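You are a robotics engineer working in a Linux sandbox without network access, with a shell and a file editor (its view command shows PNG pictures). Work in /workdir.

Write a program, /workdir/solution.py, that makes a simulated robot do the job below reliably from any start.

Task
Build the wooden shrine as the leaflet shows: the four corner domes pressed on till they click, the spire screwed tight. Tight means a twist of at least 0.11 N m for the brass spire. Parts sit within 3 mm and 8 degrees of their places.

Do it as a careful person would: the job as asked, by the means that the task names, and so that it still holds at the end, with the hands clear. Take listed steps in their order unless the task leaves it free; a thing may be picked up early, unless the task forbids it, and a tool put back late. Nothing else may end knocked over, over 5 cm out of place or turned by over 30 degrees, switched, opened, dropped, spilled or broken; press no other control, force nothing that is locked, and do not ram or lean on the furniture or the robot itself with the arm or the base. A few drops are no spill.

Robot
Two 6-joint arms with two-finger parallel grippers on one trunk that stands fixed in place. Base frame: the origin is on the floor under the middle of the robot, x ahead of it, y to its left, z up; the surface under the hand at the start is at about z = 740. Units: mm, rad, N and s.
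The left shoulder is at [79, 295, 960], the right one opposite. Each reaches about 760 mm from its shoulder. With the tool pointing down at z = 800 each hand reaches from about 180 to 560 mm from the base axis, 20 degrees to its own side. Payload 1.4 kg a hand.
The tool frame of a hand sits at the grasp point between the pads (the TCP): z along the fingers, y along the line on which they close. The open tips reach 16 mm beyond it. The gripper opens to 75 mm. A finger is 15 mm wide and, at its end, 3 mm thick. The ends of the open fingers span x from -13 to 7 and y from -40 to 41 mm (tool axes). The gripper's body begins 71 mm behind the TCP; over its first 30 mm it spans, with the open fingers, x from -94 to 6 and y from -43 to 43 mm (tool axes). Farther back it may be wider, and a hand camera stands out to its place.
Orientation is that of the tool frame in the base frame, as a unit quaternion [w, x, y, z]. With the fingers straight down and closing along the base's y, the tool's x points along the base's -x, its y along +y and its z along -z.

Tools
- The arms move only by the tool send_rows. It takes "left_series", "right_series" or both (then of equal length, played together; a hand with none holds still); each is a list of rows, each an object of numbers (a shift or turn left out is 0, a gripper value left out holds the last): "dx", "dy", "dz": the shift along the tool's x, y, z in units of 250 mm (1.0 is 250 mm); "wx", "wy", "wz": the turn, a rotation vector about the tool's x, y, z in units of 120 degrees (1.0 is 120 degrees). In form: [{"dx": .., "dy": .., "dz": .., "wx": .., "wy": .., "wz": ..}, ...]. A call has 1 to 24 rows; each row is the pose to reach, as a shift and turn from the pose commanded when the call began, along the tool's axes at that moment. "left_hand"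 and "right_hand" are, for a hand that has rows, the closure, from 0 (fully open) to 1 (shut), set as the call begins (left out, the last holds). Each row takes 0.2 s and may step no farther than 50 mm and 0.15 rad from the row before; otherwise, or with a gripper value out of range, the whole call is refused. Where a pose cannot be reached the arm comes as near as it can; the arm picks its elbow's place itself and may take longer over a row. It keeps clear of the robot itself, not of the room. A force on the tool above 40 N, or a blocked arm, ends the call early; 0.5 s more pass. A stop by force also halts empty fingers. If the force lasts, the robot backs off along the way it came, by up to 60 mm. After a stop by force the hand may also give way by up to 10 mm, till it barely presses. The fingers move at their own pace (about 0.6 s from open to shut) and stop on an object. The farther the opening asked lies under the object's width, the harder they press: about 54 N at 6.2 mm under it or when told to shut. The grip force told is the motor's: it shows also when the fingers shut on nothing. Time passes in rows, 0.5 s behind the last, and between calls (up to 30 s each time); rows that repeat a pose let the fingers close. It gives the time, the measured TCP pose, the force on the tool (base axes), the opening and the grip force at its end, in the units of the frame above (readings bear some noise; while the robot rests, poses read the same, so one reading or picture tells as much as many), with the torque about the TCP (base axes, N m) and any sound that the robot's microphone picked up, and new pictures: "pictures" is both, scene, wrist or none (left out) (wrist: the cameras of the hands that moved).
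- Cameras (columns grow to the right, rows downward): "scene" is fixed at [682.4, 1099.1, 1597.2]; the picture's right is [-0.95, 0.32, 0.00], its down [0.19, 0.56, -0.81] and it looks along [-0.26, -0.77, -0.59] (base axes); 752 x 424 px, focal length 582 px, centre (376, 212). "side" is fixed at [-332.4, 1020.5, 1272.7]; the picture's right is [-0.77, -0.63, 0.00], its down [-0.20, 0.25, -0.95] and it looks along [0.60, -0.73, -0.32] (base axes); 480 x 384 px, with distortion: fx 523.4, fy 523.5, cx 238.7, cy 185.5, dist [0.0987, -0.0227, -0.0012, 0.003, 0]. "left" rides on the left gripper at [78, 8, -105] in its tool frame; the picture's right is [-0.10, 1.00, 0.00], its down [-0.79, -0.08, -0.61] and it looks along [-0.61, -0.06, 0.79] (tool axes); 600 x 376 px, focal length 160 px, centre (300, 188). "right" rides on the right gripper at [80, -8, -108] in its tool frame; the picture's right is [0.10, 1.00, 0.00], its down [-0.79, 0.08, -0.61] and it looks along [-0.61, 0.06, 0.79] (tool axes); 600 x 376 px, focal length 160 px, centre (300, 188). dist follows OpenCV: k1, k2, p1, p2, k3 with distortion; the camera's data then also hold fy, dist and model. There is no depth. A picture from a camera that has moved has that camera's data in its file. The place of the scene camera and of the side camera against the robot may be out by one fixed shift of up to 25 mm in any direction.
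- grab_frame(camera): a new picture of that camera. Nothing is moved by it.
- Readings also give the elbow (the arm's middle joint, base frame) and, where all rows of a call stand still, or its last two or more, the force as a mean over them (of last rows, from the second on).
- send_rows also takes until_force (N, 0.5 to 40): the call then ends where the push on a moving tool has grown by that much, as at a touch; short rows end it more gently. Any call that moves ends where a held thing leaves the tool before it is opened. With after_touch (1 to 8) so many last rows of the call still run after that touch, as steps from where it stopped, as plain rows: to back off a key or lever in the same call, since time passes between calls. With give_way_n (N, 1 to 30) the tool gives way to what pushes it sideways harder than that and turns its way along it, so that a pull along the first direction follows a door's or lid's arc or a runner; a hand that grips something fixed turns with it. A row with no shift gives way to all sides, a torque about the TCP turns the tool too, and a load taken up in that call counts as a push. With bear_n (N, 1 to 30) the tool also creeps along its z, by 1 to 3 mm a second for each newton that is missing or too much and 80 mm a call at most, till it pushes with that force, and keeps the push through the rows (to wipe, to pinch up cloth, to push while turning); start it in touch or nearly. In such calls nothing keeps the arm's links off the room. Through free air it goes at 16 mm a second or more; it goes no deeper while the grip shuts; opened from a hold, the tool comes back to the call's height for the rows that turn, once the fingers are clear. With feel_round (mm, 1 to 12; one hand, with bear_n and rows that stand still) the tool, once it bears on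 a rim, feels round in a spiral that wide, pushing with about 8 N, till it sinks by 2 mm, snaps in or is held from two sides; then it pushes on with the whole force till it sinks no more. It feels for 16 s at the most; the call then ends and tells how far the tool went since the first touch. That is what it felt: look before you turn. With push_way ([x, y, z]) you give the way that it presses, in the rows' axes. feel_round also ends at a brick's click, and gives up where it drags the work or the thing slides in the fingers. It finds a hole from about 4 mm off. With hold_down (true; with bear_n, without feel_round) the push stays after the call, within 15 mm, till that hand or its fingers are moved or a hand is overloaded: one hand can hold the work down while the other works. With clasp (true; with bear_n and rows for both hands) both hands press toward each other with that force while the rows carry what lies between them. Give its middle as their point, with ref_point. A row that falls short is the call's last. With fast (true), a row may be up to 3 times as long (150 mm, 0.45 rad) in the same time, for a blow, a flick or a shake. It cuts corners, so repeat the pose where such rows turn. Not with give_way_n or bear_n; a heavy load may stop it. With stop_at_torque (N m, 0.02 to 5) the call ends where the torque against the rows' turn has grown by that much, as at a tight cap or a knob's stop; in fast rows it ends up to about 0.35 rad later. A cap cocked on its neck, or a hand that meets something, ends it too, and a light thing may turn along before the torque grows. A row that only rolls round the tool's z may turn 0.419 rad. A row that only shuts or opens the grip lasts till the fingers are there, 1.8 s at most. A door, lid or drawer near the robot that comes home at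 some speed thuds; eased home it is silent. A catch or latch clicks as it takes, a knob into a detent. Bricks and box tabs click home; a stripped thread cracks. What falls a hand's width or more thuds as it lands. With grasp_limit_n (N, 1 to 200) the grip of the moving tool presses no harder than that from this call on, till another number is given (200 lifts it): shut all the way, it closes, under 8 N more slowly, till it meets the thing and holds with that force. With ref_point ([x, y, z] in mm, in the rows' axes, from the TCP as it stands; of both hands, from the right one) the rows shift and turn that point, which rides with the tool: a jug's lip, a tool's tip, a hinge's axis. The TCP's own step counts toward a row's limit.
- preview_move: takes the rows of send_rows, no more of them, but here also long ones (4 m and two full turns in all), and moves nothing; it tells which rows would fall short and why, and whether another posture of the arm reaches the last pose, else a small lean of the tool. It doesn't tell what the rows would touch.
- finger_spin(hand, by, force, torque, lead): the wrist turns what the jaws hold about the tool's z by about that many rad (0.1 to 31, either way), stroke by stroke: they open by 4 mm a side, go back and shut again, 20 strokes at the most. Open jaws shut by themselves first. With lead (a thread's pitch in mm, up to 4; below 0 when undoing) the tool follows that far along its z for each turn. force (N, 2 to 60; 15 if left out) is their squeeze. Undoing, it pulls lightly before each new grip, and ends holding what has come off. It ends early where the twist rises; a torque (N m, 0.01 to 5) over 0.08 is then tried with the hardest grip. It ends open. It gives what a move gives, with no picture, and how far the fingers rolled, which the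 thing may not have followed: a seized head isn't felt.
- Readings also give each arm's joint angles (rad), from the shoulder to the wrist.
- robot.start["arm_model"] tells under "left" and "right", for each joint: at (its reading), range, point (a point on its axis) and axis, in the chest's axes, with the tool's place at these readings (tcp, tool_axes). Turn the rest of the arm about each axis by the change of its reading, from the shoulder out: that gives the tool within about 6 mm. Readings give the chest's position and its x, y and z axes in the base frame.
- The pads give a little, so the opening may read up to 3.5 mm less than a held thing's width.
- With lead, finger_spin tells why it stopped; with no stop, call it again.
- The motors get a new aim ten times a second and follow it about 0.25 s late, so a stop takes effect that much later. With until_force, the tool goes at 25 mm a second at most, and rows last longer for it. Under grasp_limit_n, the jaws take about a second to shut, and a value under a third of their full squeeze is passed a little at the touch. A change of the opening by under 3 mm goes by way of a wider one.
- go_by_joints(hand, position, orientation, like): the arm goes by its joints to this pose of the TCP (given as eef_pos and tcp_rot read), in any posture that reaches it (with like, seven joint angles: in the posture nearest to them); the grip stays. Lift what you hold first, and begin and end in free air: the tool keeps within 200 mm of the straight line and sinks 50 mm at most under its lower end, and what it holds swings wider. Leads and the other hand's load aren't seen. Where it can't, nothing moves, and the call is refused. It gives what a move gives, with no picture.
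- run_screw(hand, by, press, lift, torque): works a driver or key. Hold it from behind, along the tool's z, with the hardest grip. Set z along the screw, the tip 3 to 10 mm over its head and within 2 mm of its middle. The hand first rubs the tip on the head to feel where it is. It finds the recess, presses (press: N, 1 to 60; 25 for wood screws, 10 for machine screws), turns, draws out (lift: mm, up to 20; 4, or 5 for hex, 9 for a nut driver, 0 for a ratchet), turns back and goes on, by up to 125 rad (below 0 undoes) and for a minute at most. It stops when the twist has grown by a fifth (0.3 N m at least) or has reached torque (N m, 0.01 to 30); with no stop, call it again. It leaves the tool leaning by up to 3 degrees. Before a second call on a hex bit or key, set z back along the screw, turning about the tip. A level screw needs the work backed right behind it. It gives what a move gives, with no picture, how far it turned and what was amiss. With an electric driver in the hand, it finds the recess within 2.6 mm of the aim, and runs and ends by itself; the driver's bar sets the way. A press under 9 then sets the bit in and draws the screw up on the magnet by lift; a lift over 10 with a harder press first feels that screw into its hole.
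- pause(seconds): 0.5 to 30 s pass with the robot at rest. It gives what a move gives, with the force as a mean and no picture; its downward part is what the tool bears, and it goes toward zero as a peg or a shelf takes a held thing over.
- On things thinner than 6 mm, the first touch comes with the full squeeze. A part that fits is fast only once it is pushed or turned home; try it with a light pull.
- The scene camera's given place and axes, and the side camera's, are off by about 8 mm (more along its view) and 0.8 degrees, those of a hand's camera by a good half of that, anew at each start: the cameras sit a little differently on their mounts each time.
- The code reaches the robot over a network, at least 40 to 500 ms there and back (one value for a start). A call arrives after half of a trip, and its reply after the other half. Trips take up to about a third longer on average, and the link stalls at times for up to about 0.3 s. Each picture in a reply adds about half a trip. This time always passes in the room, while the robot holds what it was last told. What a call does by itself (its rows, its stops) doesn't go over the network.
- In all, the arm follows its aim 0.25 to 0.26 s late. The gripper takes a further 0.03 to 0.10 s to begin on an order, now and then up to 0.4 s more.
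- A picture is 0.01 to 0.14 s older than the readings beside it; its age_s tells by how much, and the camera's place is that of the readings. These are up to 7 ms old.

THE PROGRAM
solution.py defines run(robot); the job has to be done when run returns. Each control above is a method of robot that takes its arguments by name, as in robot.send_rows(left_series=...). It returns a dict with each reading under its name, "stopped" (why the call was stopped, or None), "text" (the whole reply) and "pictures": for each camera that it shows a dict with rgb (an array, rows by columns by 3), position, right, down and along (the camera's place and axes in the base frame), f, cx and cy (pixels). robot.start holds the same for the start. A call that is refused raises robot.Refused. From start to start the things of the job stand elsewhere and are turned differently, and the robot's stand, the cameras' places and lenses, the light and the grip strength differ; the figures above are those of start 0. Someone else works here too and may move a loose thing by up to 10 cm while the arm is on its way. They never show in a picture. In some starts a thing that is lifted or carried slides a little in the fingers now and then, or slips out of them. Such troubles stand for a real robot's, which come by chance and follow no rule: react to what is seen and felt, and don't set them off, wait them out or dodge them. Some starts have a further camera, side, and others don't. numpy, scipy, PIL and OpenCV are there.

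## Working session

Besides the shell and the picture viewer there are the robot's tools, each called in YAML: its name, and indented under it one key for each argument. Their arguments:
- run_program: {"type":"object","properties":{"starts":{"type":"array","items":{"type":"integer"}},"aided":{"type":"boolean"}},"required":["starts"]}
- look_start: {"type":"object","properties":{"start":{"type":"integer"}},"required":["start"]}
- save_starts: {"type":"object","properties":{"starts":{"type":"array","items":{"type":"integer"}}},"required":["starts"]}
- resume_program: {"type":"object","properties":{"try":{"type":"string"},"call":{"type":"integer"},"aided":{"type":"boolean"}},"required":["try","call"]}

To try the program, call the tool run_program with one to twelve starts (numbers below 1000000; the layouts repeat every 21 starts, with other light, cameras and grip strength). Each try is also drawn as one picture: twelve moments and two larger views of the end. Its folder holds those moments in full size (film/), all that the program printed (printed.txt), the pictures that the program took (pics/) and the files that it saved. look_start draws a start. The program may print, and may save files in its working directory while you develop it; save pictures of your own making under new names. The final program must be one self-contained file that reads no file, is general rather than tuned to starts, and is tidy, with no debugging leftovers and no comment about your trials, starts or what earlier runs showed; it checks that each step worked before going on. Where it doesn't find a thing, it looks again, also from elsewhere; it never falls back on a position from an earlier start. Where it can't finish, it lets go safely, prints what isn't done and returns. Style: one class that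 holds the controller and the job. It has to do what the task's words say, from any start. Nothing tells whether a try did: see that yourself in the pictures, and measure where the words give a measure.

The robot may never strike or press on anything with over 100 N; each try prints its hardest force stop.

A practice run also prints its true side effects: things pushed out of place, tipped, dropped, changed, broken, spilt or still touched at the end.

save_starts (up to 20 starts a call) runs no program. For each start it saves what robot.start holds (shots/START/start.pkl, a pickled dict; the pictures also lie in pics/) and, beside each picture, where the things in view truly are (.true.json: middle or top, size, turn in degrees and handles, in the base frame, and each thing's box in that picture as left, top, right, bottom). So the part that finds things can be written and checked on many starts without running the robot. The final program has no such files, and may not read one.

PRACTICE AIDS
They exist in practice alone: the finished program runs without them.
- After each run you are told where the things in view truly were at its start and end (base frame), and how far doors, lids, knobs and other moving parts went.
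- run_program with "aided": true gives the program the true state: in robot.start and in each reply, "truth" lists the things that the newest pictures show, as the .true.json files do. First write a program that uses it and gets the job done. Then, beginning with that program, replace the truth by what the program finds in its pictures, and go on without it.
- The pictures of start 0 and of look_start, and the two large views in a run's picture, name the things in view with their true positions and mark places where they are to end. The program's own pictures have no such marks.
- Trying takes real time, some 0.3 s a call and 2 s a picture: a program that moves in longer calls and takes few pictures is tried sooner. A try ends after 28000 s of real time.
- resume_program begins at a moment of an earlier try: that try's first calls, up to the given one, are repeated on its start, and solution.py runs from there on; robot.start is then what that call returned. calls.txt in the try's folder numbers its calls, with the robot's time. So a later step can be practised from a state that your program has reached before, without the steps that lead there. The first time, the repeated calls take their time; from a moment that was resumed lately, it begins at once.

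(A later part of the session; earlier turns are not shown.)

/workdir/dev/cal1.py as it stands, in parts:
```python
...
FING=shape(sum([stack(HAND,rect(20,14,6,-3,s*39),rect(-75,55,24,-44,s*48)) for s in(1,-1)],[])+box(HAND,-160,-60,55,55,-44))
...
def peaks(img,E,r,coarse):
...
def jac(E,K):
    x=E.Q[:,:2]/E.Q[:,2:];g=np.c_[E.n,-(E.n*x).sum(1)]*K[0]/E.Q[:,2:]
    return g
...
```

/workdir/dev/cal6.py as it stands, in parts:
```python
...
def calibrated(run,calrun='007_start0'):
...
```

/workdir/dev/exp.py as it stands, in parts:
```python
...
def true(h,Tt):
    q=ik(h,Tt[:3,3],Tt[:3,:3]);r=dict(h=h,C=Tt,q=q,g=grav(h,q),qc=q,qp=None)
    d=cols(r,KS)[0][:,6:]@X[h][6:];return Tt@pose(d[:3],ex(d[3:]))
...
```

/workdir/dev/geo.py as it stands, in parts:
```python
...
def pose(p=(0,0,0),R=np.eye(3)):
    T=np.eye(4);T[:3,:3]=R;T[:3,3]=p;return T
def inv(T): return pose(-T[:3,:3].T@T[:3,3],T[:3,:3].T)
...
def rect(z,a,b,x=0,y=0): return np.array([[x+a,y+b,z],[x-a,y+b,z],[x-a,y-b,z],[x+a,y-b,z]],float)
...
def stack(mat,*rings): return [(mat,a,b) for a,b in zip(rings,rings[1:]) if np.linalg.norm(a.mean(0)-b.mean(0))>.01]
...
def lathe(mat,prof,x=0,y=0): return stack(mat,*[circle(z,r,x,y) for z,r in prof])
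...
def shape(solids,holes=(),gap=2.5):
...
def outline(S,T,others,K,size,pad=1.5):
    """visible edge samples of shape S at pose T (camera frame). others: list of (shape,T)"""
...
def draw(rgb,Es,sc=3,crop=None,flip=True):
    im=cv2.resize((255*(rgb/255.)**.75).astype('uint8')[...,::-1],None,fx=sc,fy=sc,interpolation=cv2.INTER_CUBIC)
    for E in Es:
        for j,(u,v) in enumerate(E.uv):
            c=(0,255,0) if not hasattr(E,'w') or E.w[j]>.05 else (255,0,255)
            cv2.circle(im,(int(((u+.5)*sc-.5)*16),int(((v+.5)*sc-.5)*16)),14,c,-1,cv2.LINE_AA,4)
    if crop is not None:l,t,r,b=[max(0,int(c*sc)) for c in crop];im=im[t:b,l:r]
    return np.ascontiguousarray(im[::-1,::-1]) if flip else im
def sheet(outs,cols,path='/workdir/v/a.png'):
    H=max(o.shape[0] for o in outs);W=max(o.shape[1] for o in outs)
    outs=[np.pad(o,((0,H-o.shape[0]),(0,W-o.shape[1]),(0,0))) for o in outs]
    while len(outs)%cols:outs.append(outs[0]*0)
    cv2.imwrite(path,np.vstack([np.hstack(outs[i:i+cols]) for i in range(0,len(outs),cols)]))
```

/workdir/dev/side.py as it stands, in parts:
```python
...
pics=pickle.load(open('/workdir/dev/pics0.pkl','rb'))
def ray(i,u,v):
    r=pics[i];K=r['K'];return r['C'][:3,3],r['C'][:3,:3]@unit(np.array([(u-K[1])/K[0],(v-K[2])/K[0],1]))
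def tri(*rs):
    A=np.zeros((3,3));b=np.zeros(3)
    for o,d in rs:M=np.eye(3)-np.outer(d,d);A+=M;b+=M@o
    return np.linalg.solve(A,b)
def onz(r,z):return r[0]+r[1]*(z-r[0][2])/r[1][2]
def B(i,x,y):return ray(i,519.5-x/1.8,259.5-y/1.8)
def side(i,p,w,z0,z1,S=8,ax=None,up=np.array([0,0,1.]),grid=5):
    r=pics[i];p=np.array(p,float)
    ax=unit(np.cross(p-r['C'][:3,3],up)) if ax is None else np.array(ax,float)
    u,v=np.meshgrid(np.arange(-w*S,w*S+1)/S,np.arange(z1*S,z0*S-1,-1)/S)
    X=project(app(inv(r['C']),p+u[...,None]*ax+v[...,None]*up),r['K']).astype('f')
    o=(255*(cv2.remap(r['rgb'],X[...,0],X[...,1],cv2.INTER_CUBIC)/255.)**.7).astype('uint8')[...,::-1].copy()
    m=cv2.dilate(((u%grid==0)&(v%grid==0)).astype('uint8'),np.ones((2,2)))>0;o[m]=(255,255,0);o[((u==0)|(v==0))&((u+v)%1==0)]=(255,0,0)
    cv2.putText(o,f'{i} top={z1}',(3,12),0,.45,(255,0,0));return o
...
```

run_program:
  starts: [0]
  aided: true

```text
start 0: the program ran to its end; ended at 243 s after 167 calls; force stops 1, the hardest at 40 N; side effects: shrine roof is still touched; picture: runs/010_start0/film.png
truly, at the start (base frame, mm): shrine plinth middle [479.0, 40.0, 766.0], turned -90.0 degrees; red shrine seat middle [318.0, 36.0, 762.0], turned -103.0 degrees; fretted back screen middle [495.0, -260.0, 808.0], turned -90.0 degrees; side railing middle [420.0, -151.0, 776.0], turned -90.0 degrees; small shrine lamp middle [597.0, -429.0, 758.0], turned -32.0 degrees; side railing middle [420.0, -259.0, 776.0], turned -90.0 degrees; small shrine lamp middle [326.0, -333.0, 767.0], turned 8.0 degrees; shrine pillar middle [575.0, -177.0, 827.0], turned -90.0 degrees; shrine pillar middle [575.0, -229.0, 827.0], turned -90.0 degrees; shrine pillar middle [575.0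, -281.0, 827.0], turned -90.0 degrees; shrine pillar middle [575.0, -333.0, 827.0], turned -90.0 degrees; shrine roof middle [520.0, 245.0, 791.0], turned -90.0 degrees; large tower tier middle [374.0, 415.0, 759.0], turned -98.0 degrees; middle tower tier middle [533.0, 448.0, 757.0], turned 25.0 degrees; small tower tier middle [443.0, 432.0, 759.0], turned 99.0 degrees; brass arch crest middle [495.0, -135.0, 772.0], turned -90.0 degrees
truly, at the end (base frame, mm): shrine plinth middle [479.0, 40.0, 766.0], turned -90.0 degrees; red shrine seat middle [319.0, 37.0, 762.0], turned -103.0 degrees; fretted back screen middle [489.0, -260.0, 808.0], turned -90.0 degrees; side railing middle [420.0, -151.0, 776.0], turned -90.0 degrees; small shrine lamp middle [597.0, -429.0, 758.0], turned -32.0 degrees; side railing middle [420.0, -259.0, 776.0], turned -90.0 degrees; small shrine lamp middle [326.0, -333.0, 767.0], turned 8.0 degrees; shrine pillar middle [575.0, -177.0, 827.0], turned -89.0 degrees; shrine pillar middle [575.0, -229.0, 827.0], turned -90.0 degrees; shrine pillar middle [575.0, -281.0, 827.0], turned -90.0 degrees; shrine pillar middle [575.0, -333.0, 827.0], turned -90.0 degrees; shrine roof middle [327.0, -44.0, 932.0], turned -160.0 degrees; large tower tier middle [374.0, 415.0, 759.0], turned -98.0 degrees; middle tower tier middle [533.0, 448.0, 757.0], turned 25.0 degrees; small tower tier middle [444.0, 431.0, 759.0], turned 99.0 degrees; brass arch crest middle [527.0, -136.0, 751.0], turned -89.0 degrees
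 57.0 stops so far: 1, the hardest at 40 N
39 wig [ 0.2 -0.6 -0.6] F [-3.2, 0.2, 2.9] o 5.1 t 62.1 stops so far: 1, the hardest at 40 N
40 home [ 0.5 -0.5 -1. ] F [-2.2, -0.5, 4.3] o 5.1 t 63.1 stops so far: 1, the hardest at 40 N
52 grip [-0.9  0.3  6.8] F [-0.2, -0.9, 9.5] o 4.2 t 79.7 stops so far: 1, the hardest at 40 N
56 show crest [330.1  39.5 890.5] F [-1.4, -2.2, -1.5] o 4.2 t 85.7 stops so far: 1, the hardest at 40 N
66 down [17.2 -0.4 19.9] F [-0.8, 0.0, 18.8] o 4.2 t 101.5 stops so far: 1, the hardest at 40 N
67 wig [33.5  1.7 20.7] F [0.3, 0.3, 16.3] o 4.0 t 106.7 stops so far: 1, the hardest at 40 N
68 home [34.1  2.7 20.8] F [0.7, 0.5, 17.6] o 4.0 t 107.7 stops so far: 1, the hardest at 40 N
80 grip [-0.5  0.4 -1. ] F [2.7, 0.0, 0.5] o 22.2 t 126.8 stops so far: 1, the hardest at 40 N
83 show dome [330.  -38.9 882. ] F [-1.9, 2.1, -0.7] o 22.2 t 130.8 stops so far: 1, the hardest at 40 N
92 down [-0.4  0.5 -1.9] F [-3.2, 0.9, 4.1] o 22.2 t 143.3 stops so far: 1, the hardest at 40 N
93 home [-0.5  0.2 -1.7] F [-2.0, 0.8, 2.4] o 22.2 t 144.3 stops so far: 1, the hardest at 40 N
100 grip [ 0.1  0.2 -0.3] F [0.4, -0.1, 0.3] o 24.6 t 152.4 stops so far: 1, the hardest at 40 N
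103 show spire [330.9 -41.6 878.9] F [-2.2, 2.5, -2.2] o 24.6 t 156.6 stops so far: 1, the hardest at 40 N
112 down [ 2.5  0.1 -0.8] F [-0.8, 0.2, 4.2] o 24.6 t 169.6 stops so far: 1, the hardest at 40 N
113 home [ 2.5  0.2 -0.7] F [0.5, -0.3, 2.7] o 24.6 t 170.6 stops so far: 1, the hardest at 40 N
122 grip [ 0.   0.3 -0.5] F [1.2, 0.3, 1.6] o 47.0 t 180.8 stops so far: 1, the hardest at 40 N
125 show tier [330.5 -40.3 881.3] F [-2.2, 2.8, -0.7] o 47.0 t 185.8 stops so far: 1, the hardest at 40 N
133 down [ 0.3  0.5 -1.3] F [0.5, -0.6, 5.5] o 47.0 t 198.7 stops so far: 1, the hardest at 40 N
134 home [ 0.3  0.4 -1.1] F [-0.3, -0.3, 4.1] o 47.0 t 199.9 stops so far: 1, the hardest at 40 N
141 grip [ 0.3  0.1 -0.6] F [-0.3, 1.0, 1.0] o 49.4 t 209.5 stops so far: 1, the hardest at 40 N
144 show seat [330.5 -39.5 879.1] F [-1.7, 2.4, -1.9] o 49.4 t 212.9 stops so far: 1, the hardest at 40 N
151 down [ 0.7  0.5 -1.3] F [-1.0, 1.2, 5.0] o 49.4 t 223.6 stops so far: 1, the hardest at 40 N
152 home [ 0.7  0.5 -1.2] F [-1.4, 1.5, 2.9] o 49.4 t 224.6 stops so far: 1, the hardest at 40 N
160 grip [0.1 0.3 0.4] F [-0.3, 0.1, 1.0] o 11.5 t 235.1 stops so far: 1, the hardest at 40 N
163 show roof [329.7   5.2 938.8] F [-1.6, 2.0, -2.4] o 11.5 t 239.3 stops so far: 1, the hardest at 40 N
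```

```bash
cd /workdir; head -14 runs/010_start0/printed.txt | cut -c1-330; cd dev; cat > tmp.py <<'E'
import side as S
from cal6 import *
from exp import true
S.pics.clear();S.pics.update(calibrated('010_start0'));pickle.dump(S.pics,open('pics1.pkl','wb'))
log=pickle.load(open(f'../runs/010_start0/log.pkl','rb'))
print([(i,r['h'][0]) for i,r in S.pics.items()])
E
python3 tmp.py
```

```text
every row is in reach
8 grip [1.3 0.2 6. ] F [1.6, 0.4, -0.1] o 21.0 t 12.0
11 show pillar [329.   68.7 999.7] F [-2.9, -2.2, -2.3] o 21.0 t 16.2
 STOP stopped in row 2 (right hand): the force on the tool passed its limit at 40 N (the readings are from after the stop); the commanded pose is now the measured one
18 down [ 2.7  0.5 16.4] F [1.0, 0.6, 8.8] o 21.0 t 24.5 stops so far: 1, the hardest at 40 N
19 wig [ 5.2 -0.2 16. ] F [-6.0, -1.5, 7.3] o 21.0 t 29.7 stops so far: 1, the hardest at 40 N
20 home [ 5.9  0.6 15.8] F [-2.3, -0.3, 8.0] o 21.0 t 30.7 stops so far: 1, the hardest at 40 N
28 grip [-0.1 -0.3 -0.7] F [0.9, -0.4, 0.6] o 5.1 t 42.3 stops so far: 1, the hardest at 40 N
31 show rail [329.   39.1 902.6] F [-1.8, -3.5, -1.6] o 5.1 t 47.1 stops so far: 1, the hardest at 40 N
38 down [ 1.9 -0.2  8.3] F [-1.1, 0.4, 5.6] o 5.1 t 57.0 stops so far: 1, the hardest at 40 N
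39 wig [ 0.2 -0.6 -0.6] F [-3.2, 0.2, 2.9] o 5.1 t 62.1 stops so far: 1, the hardest at 40 N
40 home [ 0.5 -0.5 -1. ] F [-2.2, -0.5, 4.3] o 5.1 t 63.1 stops so far: 1, the hardest at 40 N
52 grip [-0.9  0.3  6.8] F [-0.2, -0.9, 9.5] o 4.2 t 79.7 stops so far: 1, the hardest at 40 N
56 show crest [330.1  39.5 890.5] F [-1.4, -2.2, -1.5] o 4.2 t 85.7 stops so far: 1, the hardest at 40 N
[(8, 'r'), (9, 'r'), (11, 'l'), (28, 'r'), (29, 'r'), (31, 'l'), (33, 'l'), (52, 'r'), (53, 'r'), (56, 'l'), (58, 'l'), (80, 'l'), (81, 'l'), (83, 'r'), (85, 'r'), (100, 'l'), (101, 'l'), (103, 'r'), (105, 'r'), (122, 'l'), (123, 'l'), (125, 'r'), (127, 'r'), (141, 'l'), (142, 'l'), (144, 'r'), (146, 'r'), (160, 'l'), (161, 'l'), (163, 'r'), (165, 'r'), (166, 'l')]
```

```bash
cd /workdir/dev; cat > held.py <<'E'
import side as S
from cal1 import *
from exp import true
S.pics.clear();S.pics.update(pickle.load(open('pics1.pkl','rb')))
def held(i,ig,p0):
    h=S.pics[ig]['h'];T=lambda i:true(h,pose(S.pics[i]['reply'][h+'_eef_pos'],q2R(S.pics[i]['reply'][h+'_tcp_rot'])))
    return T(i)@inv(T(ig))@p0
def v(i,ig,p0,w,z0,z1,s=8,ax=None):
    T=held(i,ig,p0 if np.ndim(p0)==2 else pose(p0));return S.side(i,T[:3,3],w,z0,z1,s,ax=None if ax is None else T[:3,ax],up=T[:3,2])
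if __name__=='__main__':
  sheet([v(11,8,[575,-177,753],25,-10,50),v(31,28,[420,-259,752],25,-10,50,ax=0),v(33,28,[420,-259,752],40,-25,70,5,ax=1),v(58,52,[495,-135,754],40,-25,70,5,ax=1),
  v(85,80,[414.7,217.4,749],25,-20,40),v(105,100,[385.7,271.4,749],25,-20,40),v(83,80,[414.7,217.4,749],25,-20,40),v(103,100,[385.7,271.4,749],25,-20,40),
  v(125,122,pose([443,432,749],Rz(.157)),33,-30,50,6,ax=0),v(127,122,[443,432,749],33,-30,50,6),v(144,141,pose([318,36,749],Rz(-.227)),33,-30,50,6,ax=0),v(56,52,[495,-135,754],25,-10,50,ax=0)],4)
E
python3 held.py
```

```text
(no output)
```

View /workdir/v/a.png

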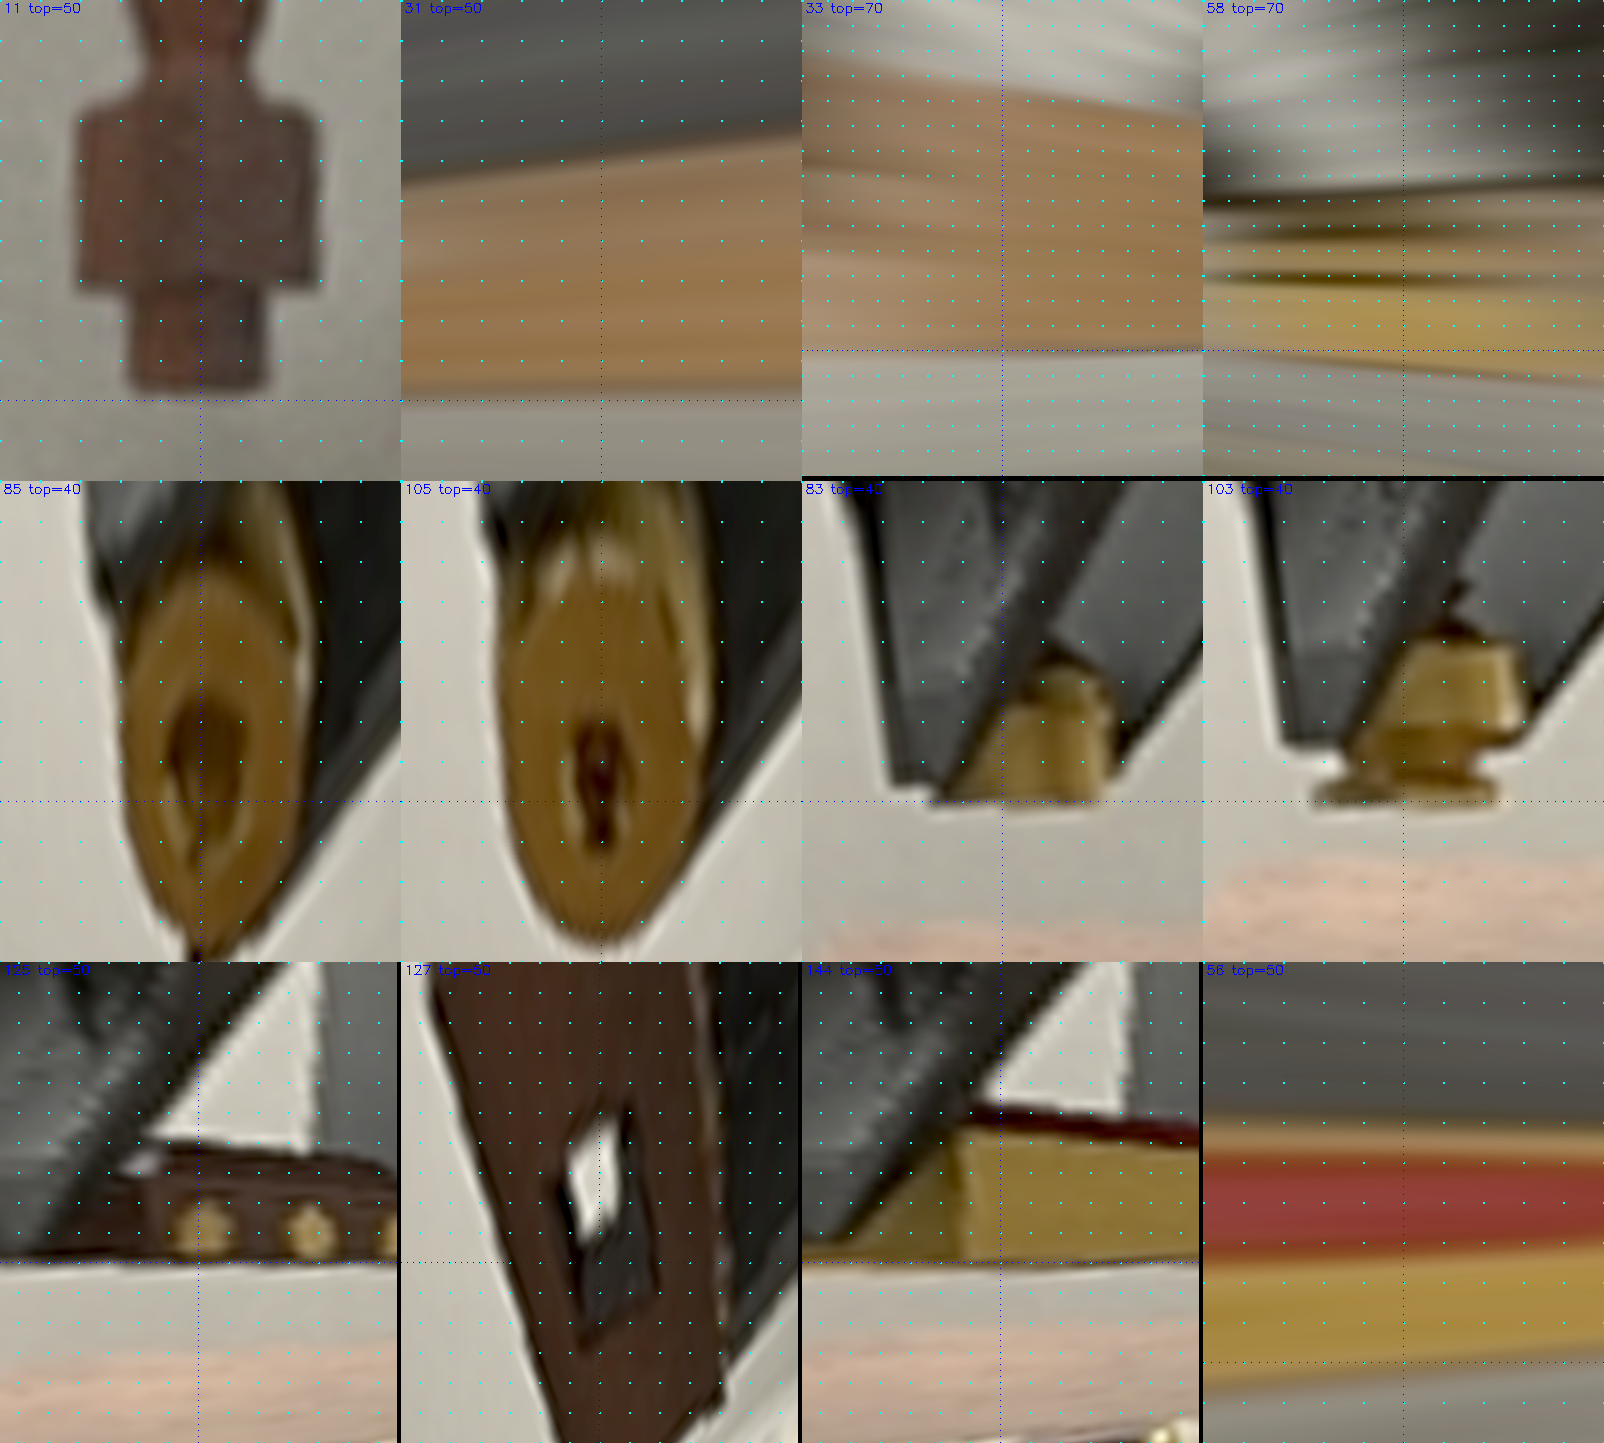

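```bash
cd /workdir/dev; cat > tmp.py <<'E'
from held import *
def under(i,ig,p0,w,s):
    T=held(i,ig,p0 if np.ndim(p0)==2 else pose(p0));return S.side(i,T[:3,3],w,-w,w,s,ax=T[:3,1],up=T[:3,0])
sheet([v(31,28,[420,-259,752],40,-25,55,4,ax=1),v(33,28,[420,-259,752],20,-15,25,8,ax=0),v(56,52,[495,-135,754],40,-25,55,4,ax=1),v(163,160,[520,245,749],80,-60,100,2),
under(85,80,[414.7,217.4,749],20,8),under(105,100,[385.7,271.4,749],20,8),under(127,122,pose([443,432,749],Rz(.157)),26,6),under(165,160,[520+47,245-58,749],20,8),
under(165,160,[520,245,749],80,2),under(165,160,[520-47,245-58,749],20,8),under(146,141,pose([318,36,749],Rz(-.227)),32,5),v(125,122,[443,432,749],32,-22,42,5)],4)
E
python3 tmp.py
```

```text
(no output)
```

View /workdir/v/a.png

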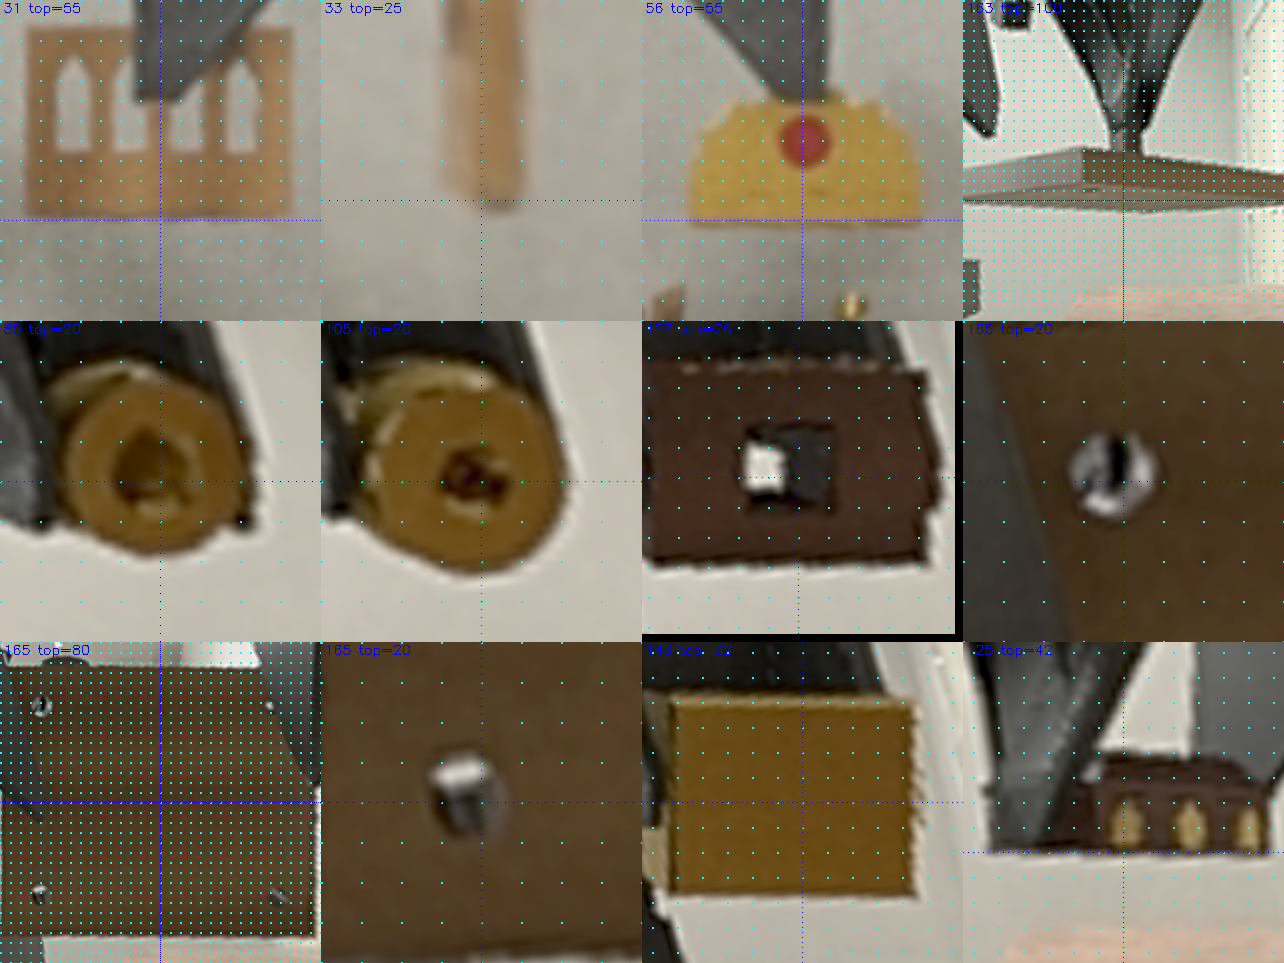

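```bash
cd /workdir/dev; cat > tmp.py <<'E'
from side import *
print('board',onz(B(30,450,313),749),onz(B(46,1323-792,137),749),onz(B(46,70,246),749),onz(B(10,183,233),749))
print('rail rack',tri(B(31,457,268),B(30,1153-792,150)),onz(B(31,457,287),749),onz(B(31,77,259),749),onz(B(34,981-792,390),749),onz(B(46,1095-792,136),749),onz(B(46,1063-792,140),749))
print('mid rack',onz(B(40,997-792,787-468),749),onz(B(40,1042-792,752-468),749),onz(B(34,1083-792,225),749),tri(B(40,993-792,771-468),B(41,172,214)))
print('pil rack',onz(B(40,1149-792,724-468),749),onz(B(40,1174-792,698-468),749),onz(B(37,316,838-468),749),onz(B(37,600,865-468),749))
for i,a in((37,[(40,712-468),(462,722-468)]),(10,[(493,172)])):
    for x,y in a:print('leaf',onz(B(i,x,y),742))
E
python3 tmp.py; cat > gfit.py <<'E'
from side import *
def prof(g,pre,n):return [(g[f'{pre}z{i}'],g[f'{pre}r{i}']) for i in range(n)]
def setp(g,pre,P):
    for i,(z,r) in enumerate(P):g[f'{pre}z{i}']=z;g[f'{pre}r{i}']=r
    return g
def feat2(rgb):
    f=rgb.astype('f')+6;L=np.log(cv2.GaussianBlur(f,(0,0),.6));a=L[...,0]-L[...,1];b=L[...,2]-L[...,1];a0=np.median(a);b0=np.median(b)
    return np.dstack([f,np.clip(np.maximum((a-a0)/.22,(b0-b)/.5),0,1)])
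def gfit(make,g,poses,sig=1.5,maxd=230,show=4,hidden=0):
    g0=dict(g);names=list(g);ng=len(names);poses=[p.copy() for p in poses];N=ng+3*len(poses);views=[]
    S=make(g)
    for k,T in enumerate(poses):
        for i,r in pics.items():
            Q=app(inv(r['C'])@T,S.centre)
            if 40<Q[2] and np.linalg.norm(Q)<maxd and abs(Q[0]/Q[2])<1.6 and -1.1<Q[1]/Q[2]<.25 and r['opening']>70:views.append([k,i,np.zeros(3),feat2(r['rgb'])])
    for it,rad in enumerate((5,4,3,2.5,2,2)):
        S=make(g);dP=np.stack([(make({**g,n:g[n]+1e-6}).P-S.P)/1e-6 for n in names],1)
        H=np.diag(np.r_[np.full(ng,sig**-2),[.1,.1,100]*len(poses)]);b=np.r_[[(g0[n]-g[n])/sig**2 for n in names],np.zeros(N-ng)];Es=[];Xs=[]
        for k,i,d,img in views:
            r=pics[i];T=pose(d)@inv(r['C'])@poses[k];E=outline(S,T,[(FING,inv(r['C0'])@r['Tt'])],r['K'],(600,376));Es.append(E)
            if len(E.i)<5:Xs.append(None);E.w=np.zeros(len(E.i));continue
            pos,st=peaks(img,E,rad,0);sc=st/(1+(pos/(rad*.4))**2)**2;j=sc.argmax(1);n=np.arange(len(j));y=pos[n,j];w=sc[n,j]*np.minimum(E.plen/2,1)*(S.P[E.i,2]>=hidden);E.w=sc[n,j]
            if E.w.mean()<.25 and it>1:w=w*0
            w=w/.3**2;gg=jac(E,r['K']);go=gg@T[:3,:3];J=np.zeros((len(y),N+3));J[:,:ng]=np.einsum('ni,nki->nk',go,dP[E.i]);J[:,ng+3*k:ng+3*k+3]=np.c_[go[:,:2],np.cross(S.P[E.i],go)[:,2]];J[:,N:]=gg
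            h=J.T@(J*w[:,None]);v=J.T@(w*y);h[N:,N:]+=np.eye(3)/.6**2;v[N:]-=d/.6**2
            X=np.linalg.solve(h[N:,N:],np.c_[h[N:,:N],v[N:]]);H+=h[:N,:N]-h[:N,N:]@X[:,:-1];b+=v[:N]-h[:N,N:]@X[:,-1];Xs.append(X)
        x=np.linalg.solve(H,b)
        for vw,X in zip(views,Xs):
            if X is not None:vw[2]+=X[:,-1]-X[:,:-1]@x
        for n,v in zip(names,x):g[n]+=v
        for k in range(len(poses)):u=x[ng+3*k:ng+3*k+3];poses[k]=poses[k]@pose([u[0],u[1],0],Rz(u[2]))
    print(len(views),' '.join(f'{k}={v:.1f}' for k,v in g.items()),[(p[:2,3].round(1).tolist(),round(np.degrees(rv(p[:3,:3]))[2].item(),1)) for p in poses])
    outs=[]
    for j in np.argsort([-(E.w*E.plen).sum() for E in Es])[:show*2:2]:
        E=Es[j];c=(E.uv.min(0)+E.uv.max(0))/2;s=np.ptp(E.uv,axis=0).max()/2+6;outs.append(draw(pics[views[j][1]]['rgb'],[E],min(110/s,5),(*(c-s),*(c+s))))
    return outs
def tier(g):return shape(box(DARK,0,g['z1'],g['a0'],g['b0'])+stack(DARK,rect(g['z1'],g['a1'],g['b1']),rect(g['z2'],g['a2'],g['b2']),rect(20,g['a3'],g['b3'])),[rect(20,g['h'],g['h'])],1.5)
def tg(a,b):return dict(z1=11,z2=13.5,a0=a-2,b0=b-2,a1=a,b1=b,a2=a-1.5,b2=b-1.5,a3=a-6,b3=b-6,h=6.6)
if __name__=='__main__':
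    o=[]
    o+=gfit(lambda g:shape(lathe(BRASS,[(0,g['r0'])]+prof(g,'',6)),gap=1.5),setp({},'',[(9,10.3),(14,11.3),(19,8.5),(23,3),(25,3),(31,.7)]),[pose([414.7,217.4,749]),pose([*tri(B(26,446,203),ray(2,549.5-620/1.6,299.5-193/1.6))[:2]*0+onz(ray(2,549.5-620/1.6,299.5-193/1.6),780)[:2],749]),pose([*onz(B(26,446,203),780)[:2],749])])
    o+=gfit(lambda g:shape(lathe(BRASS,[(0,g['r0'])]+prof(g,'',8)),gap=1.5),setp({},'',[(2,12),(5,8),(9,13),(19,13),(26,7),(28,8.5),(31,4),(42,.6)]),[pose([385.7,271.4,749])])
    o+=gfit(lambda g:shape(lathe(BRASS,[(0,g['r0'])]+prof(g,'',6)),gap=1.5),setp({},'',[(8,9),(11,4),(18,5),(24,4),(29,10.5),(37,10.5)]),[pose([326,-333,749]),pose([597,-429,740])])
    o+=gfit(tier,tg(28,40),[pose([374,415,749],Rz(np.radians(-8)))])
    o+=gfit(tier,tg(17,24),[pose([443,432,749],Rz(np.radians(9)))])
    o+=gfit(lambda g:shape(box(BRASS,0,g['z'],g['a'],g['b'])+stack(RED,rect(g['z'],g['c'],g['d']),rect(g['z2'],g['c'],g['d']),rect(26,g['e'],g['f'])),gap=1.5),dict(z=20,a=20,b=25,c=18,d=23,z2=24.5,e=17,f=22),[pose([318,36,749],Rz(np.radians(-13)))])
    o+=gfit(lambda g:shape(box(DARK,g['b0'],g['b1'],g['a'],g['a'])+lathe(DARK,[(g['b1'],g['r0'])]+prof(g,'',6)+[(g['c0'],g['cr'])])+box(DARK,g['c0'],g['c1'],g['c'],g['c'])+lathe(BRASS,[(g['c1'],g['p']),(g['pz'],g['p']),(g['pt'],g['p']-1)]),gap=2),setp(dict(b0=13,b1=35,a=11,c0=117,c1=127,c=11,cr=10,p=4,pz=147.5,pt=149),'',[(40,6.5),(50,8.5),(100,6.2),(105,8),(109,6.5),(112,7.5)]),[pose([575,-177,753]),pose([575,-333,753])],hidden=12)
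    sheet(o,8)
E
python3 gfit.py
```

```text
board [ 290.67 -360.21  749.  ] [ 607.62 -361.68  749.  ] [ 292.69 -360.16  749.  ] [609.27 437.28 749.  ]
rail rack [ 411.23 -306.72  759.93] [ 408.01 -306.58  749.  ] [ 407.19 -105.63  749.  ] [ 407.3  -105.94  749.  ] [ 430.99 -305.23  749.  ] [ 405.69 -302.21  749.  ]
mid rack [ 481.51 -316.28  749.  ] [ 506.61 -314.92  749.  ] [484.57 -93.07 749.  ] [ 483.31 -311.94  755.6 ]
pil rack [ 558.79 -351.82  749.  ] [ 589.85 -350.15  749.  ] [ 560.4  -159.82  749.  ] [ 560.49 -355.23  749.  ]
leaf [643.12 142.96 742.  ]
leaf [ 672.93 -278.95  742.  ]
leaf [645.66 139.97 742.  ]
22 z0=6.1 r0=10.8 z1=10.8 r1=11.7 z2=16.5 r2=10.4 z3=23.1 r3=2.2 z4=26.1 r4=2.9 z5=30.7 r5=0.2 [([414.8, 217.0], 1.2), ([451.7, -134.5], -5.3), ([297.8, 106.0], -1.4)]
4 z0=2.0 r0=12.1 z1=5.0 r1=8.0 z2=9.8 r2=12.8 z3=19.1 r3=13.0 z4=25.9 r4=6.8 z5=26.9 r5=8.5 z6=31.5 r6=3.7 z7=42.0 r7=0.5 [([384.6, 271.2], 3.7)]
6 z0=8.2 r0=8.9 z1=11.0 r1=3.9 z2=17.2 r2=5.3 z3=23.6 r3=3.9 z4=28.2 r4=10.3 z5=35.8 r5=10.6 [([326.0, -333.9], -1.6), ([597.2, -430.3], 2.7)]
5 z1=12.0 z2=12.6 a0=26.8 b0=38.5 a1=28.5 b1=40.0 a2=28.1 b2=39.8 a3=22.4 b3=31.6 h=5.9 [([373.6, 415.6], -8.1)]
5 z1=12.9 z2=12.9 a0=16.4 b0=22.9 a1=17.5 b1=24.0 a2=17.5 b2=22.2 a3=11.1 b3=15.8 h=6.1 [([442.7, 432.7], 8.6)]
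21 z=18.2 a=20.2 b=25.1 c=18.1 d=23.2 z2=22.7 e=15.6 f=20.0 [([318.1, 35.9], -12.8)]
5 b0=12.2 b1=34.7 a=10.8 c0=117.5 c1=127.2 c=11.0 cr=10.2 p=3.9 pz=145.4 pt=147.3 z0=41.5 r0=7.1 z1=47.9 r1=8.9 z2=101.0 r2=6.8 z3=103.8 r3=8.8 z4=108.6 r4=6.9 z5=111.8 r5=8.1 [([575.8, -177.7], 0.1), ([575.4, -332.4], -0.2)]
```

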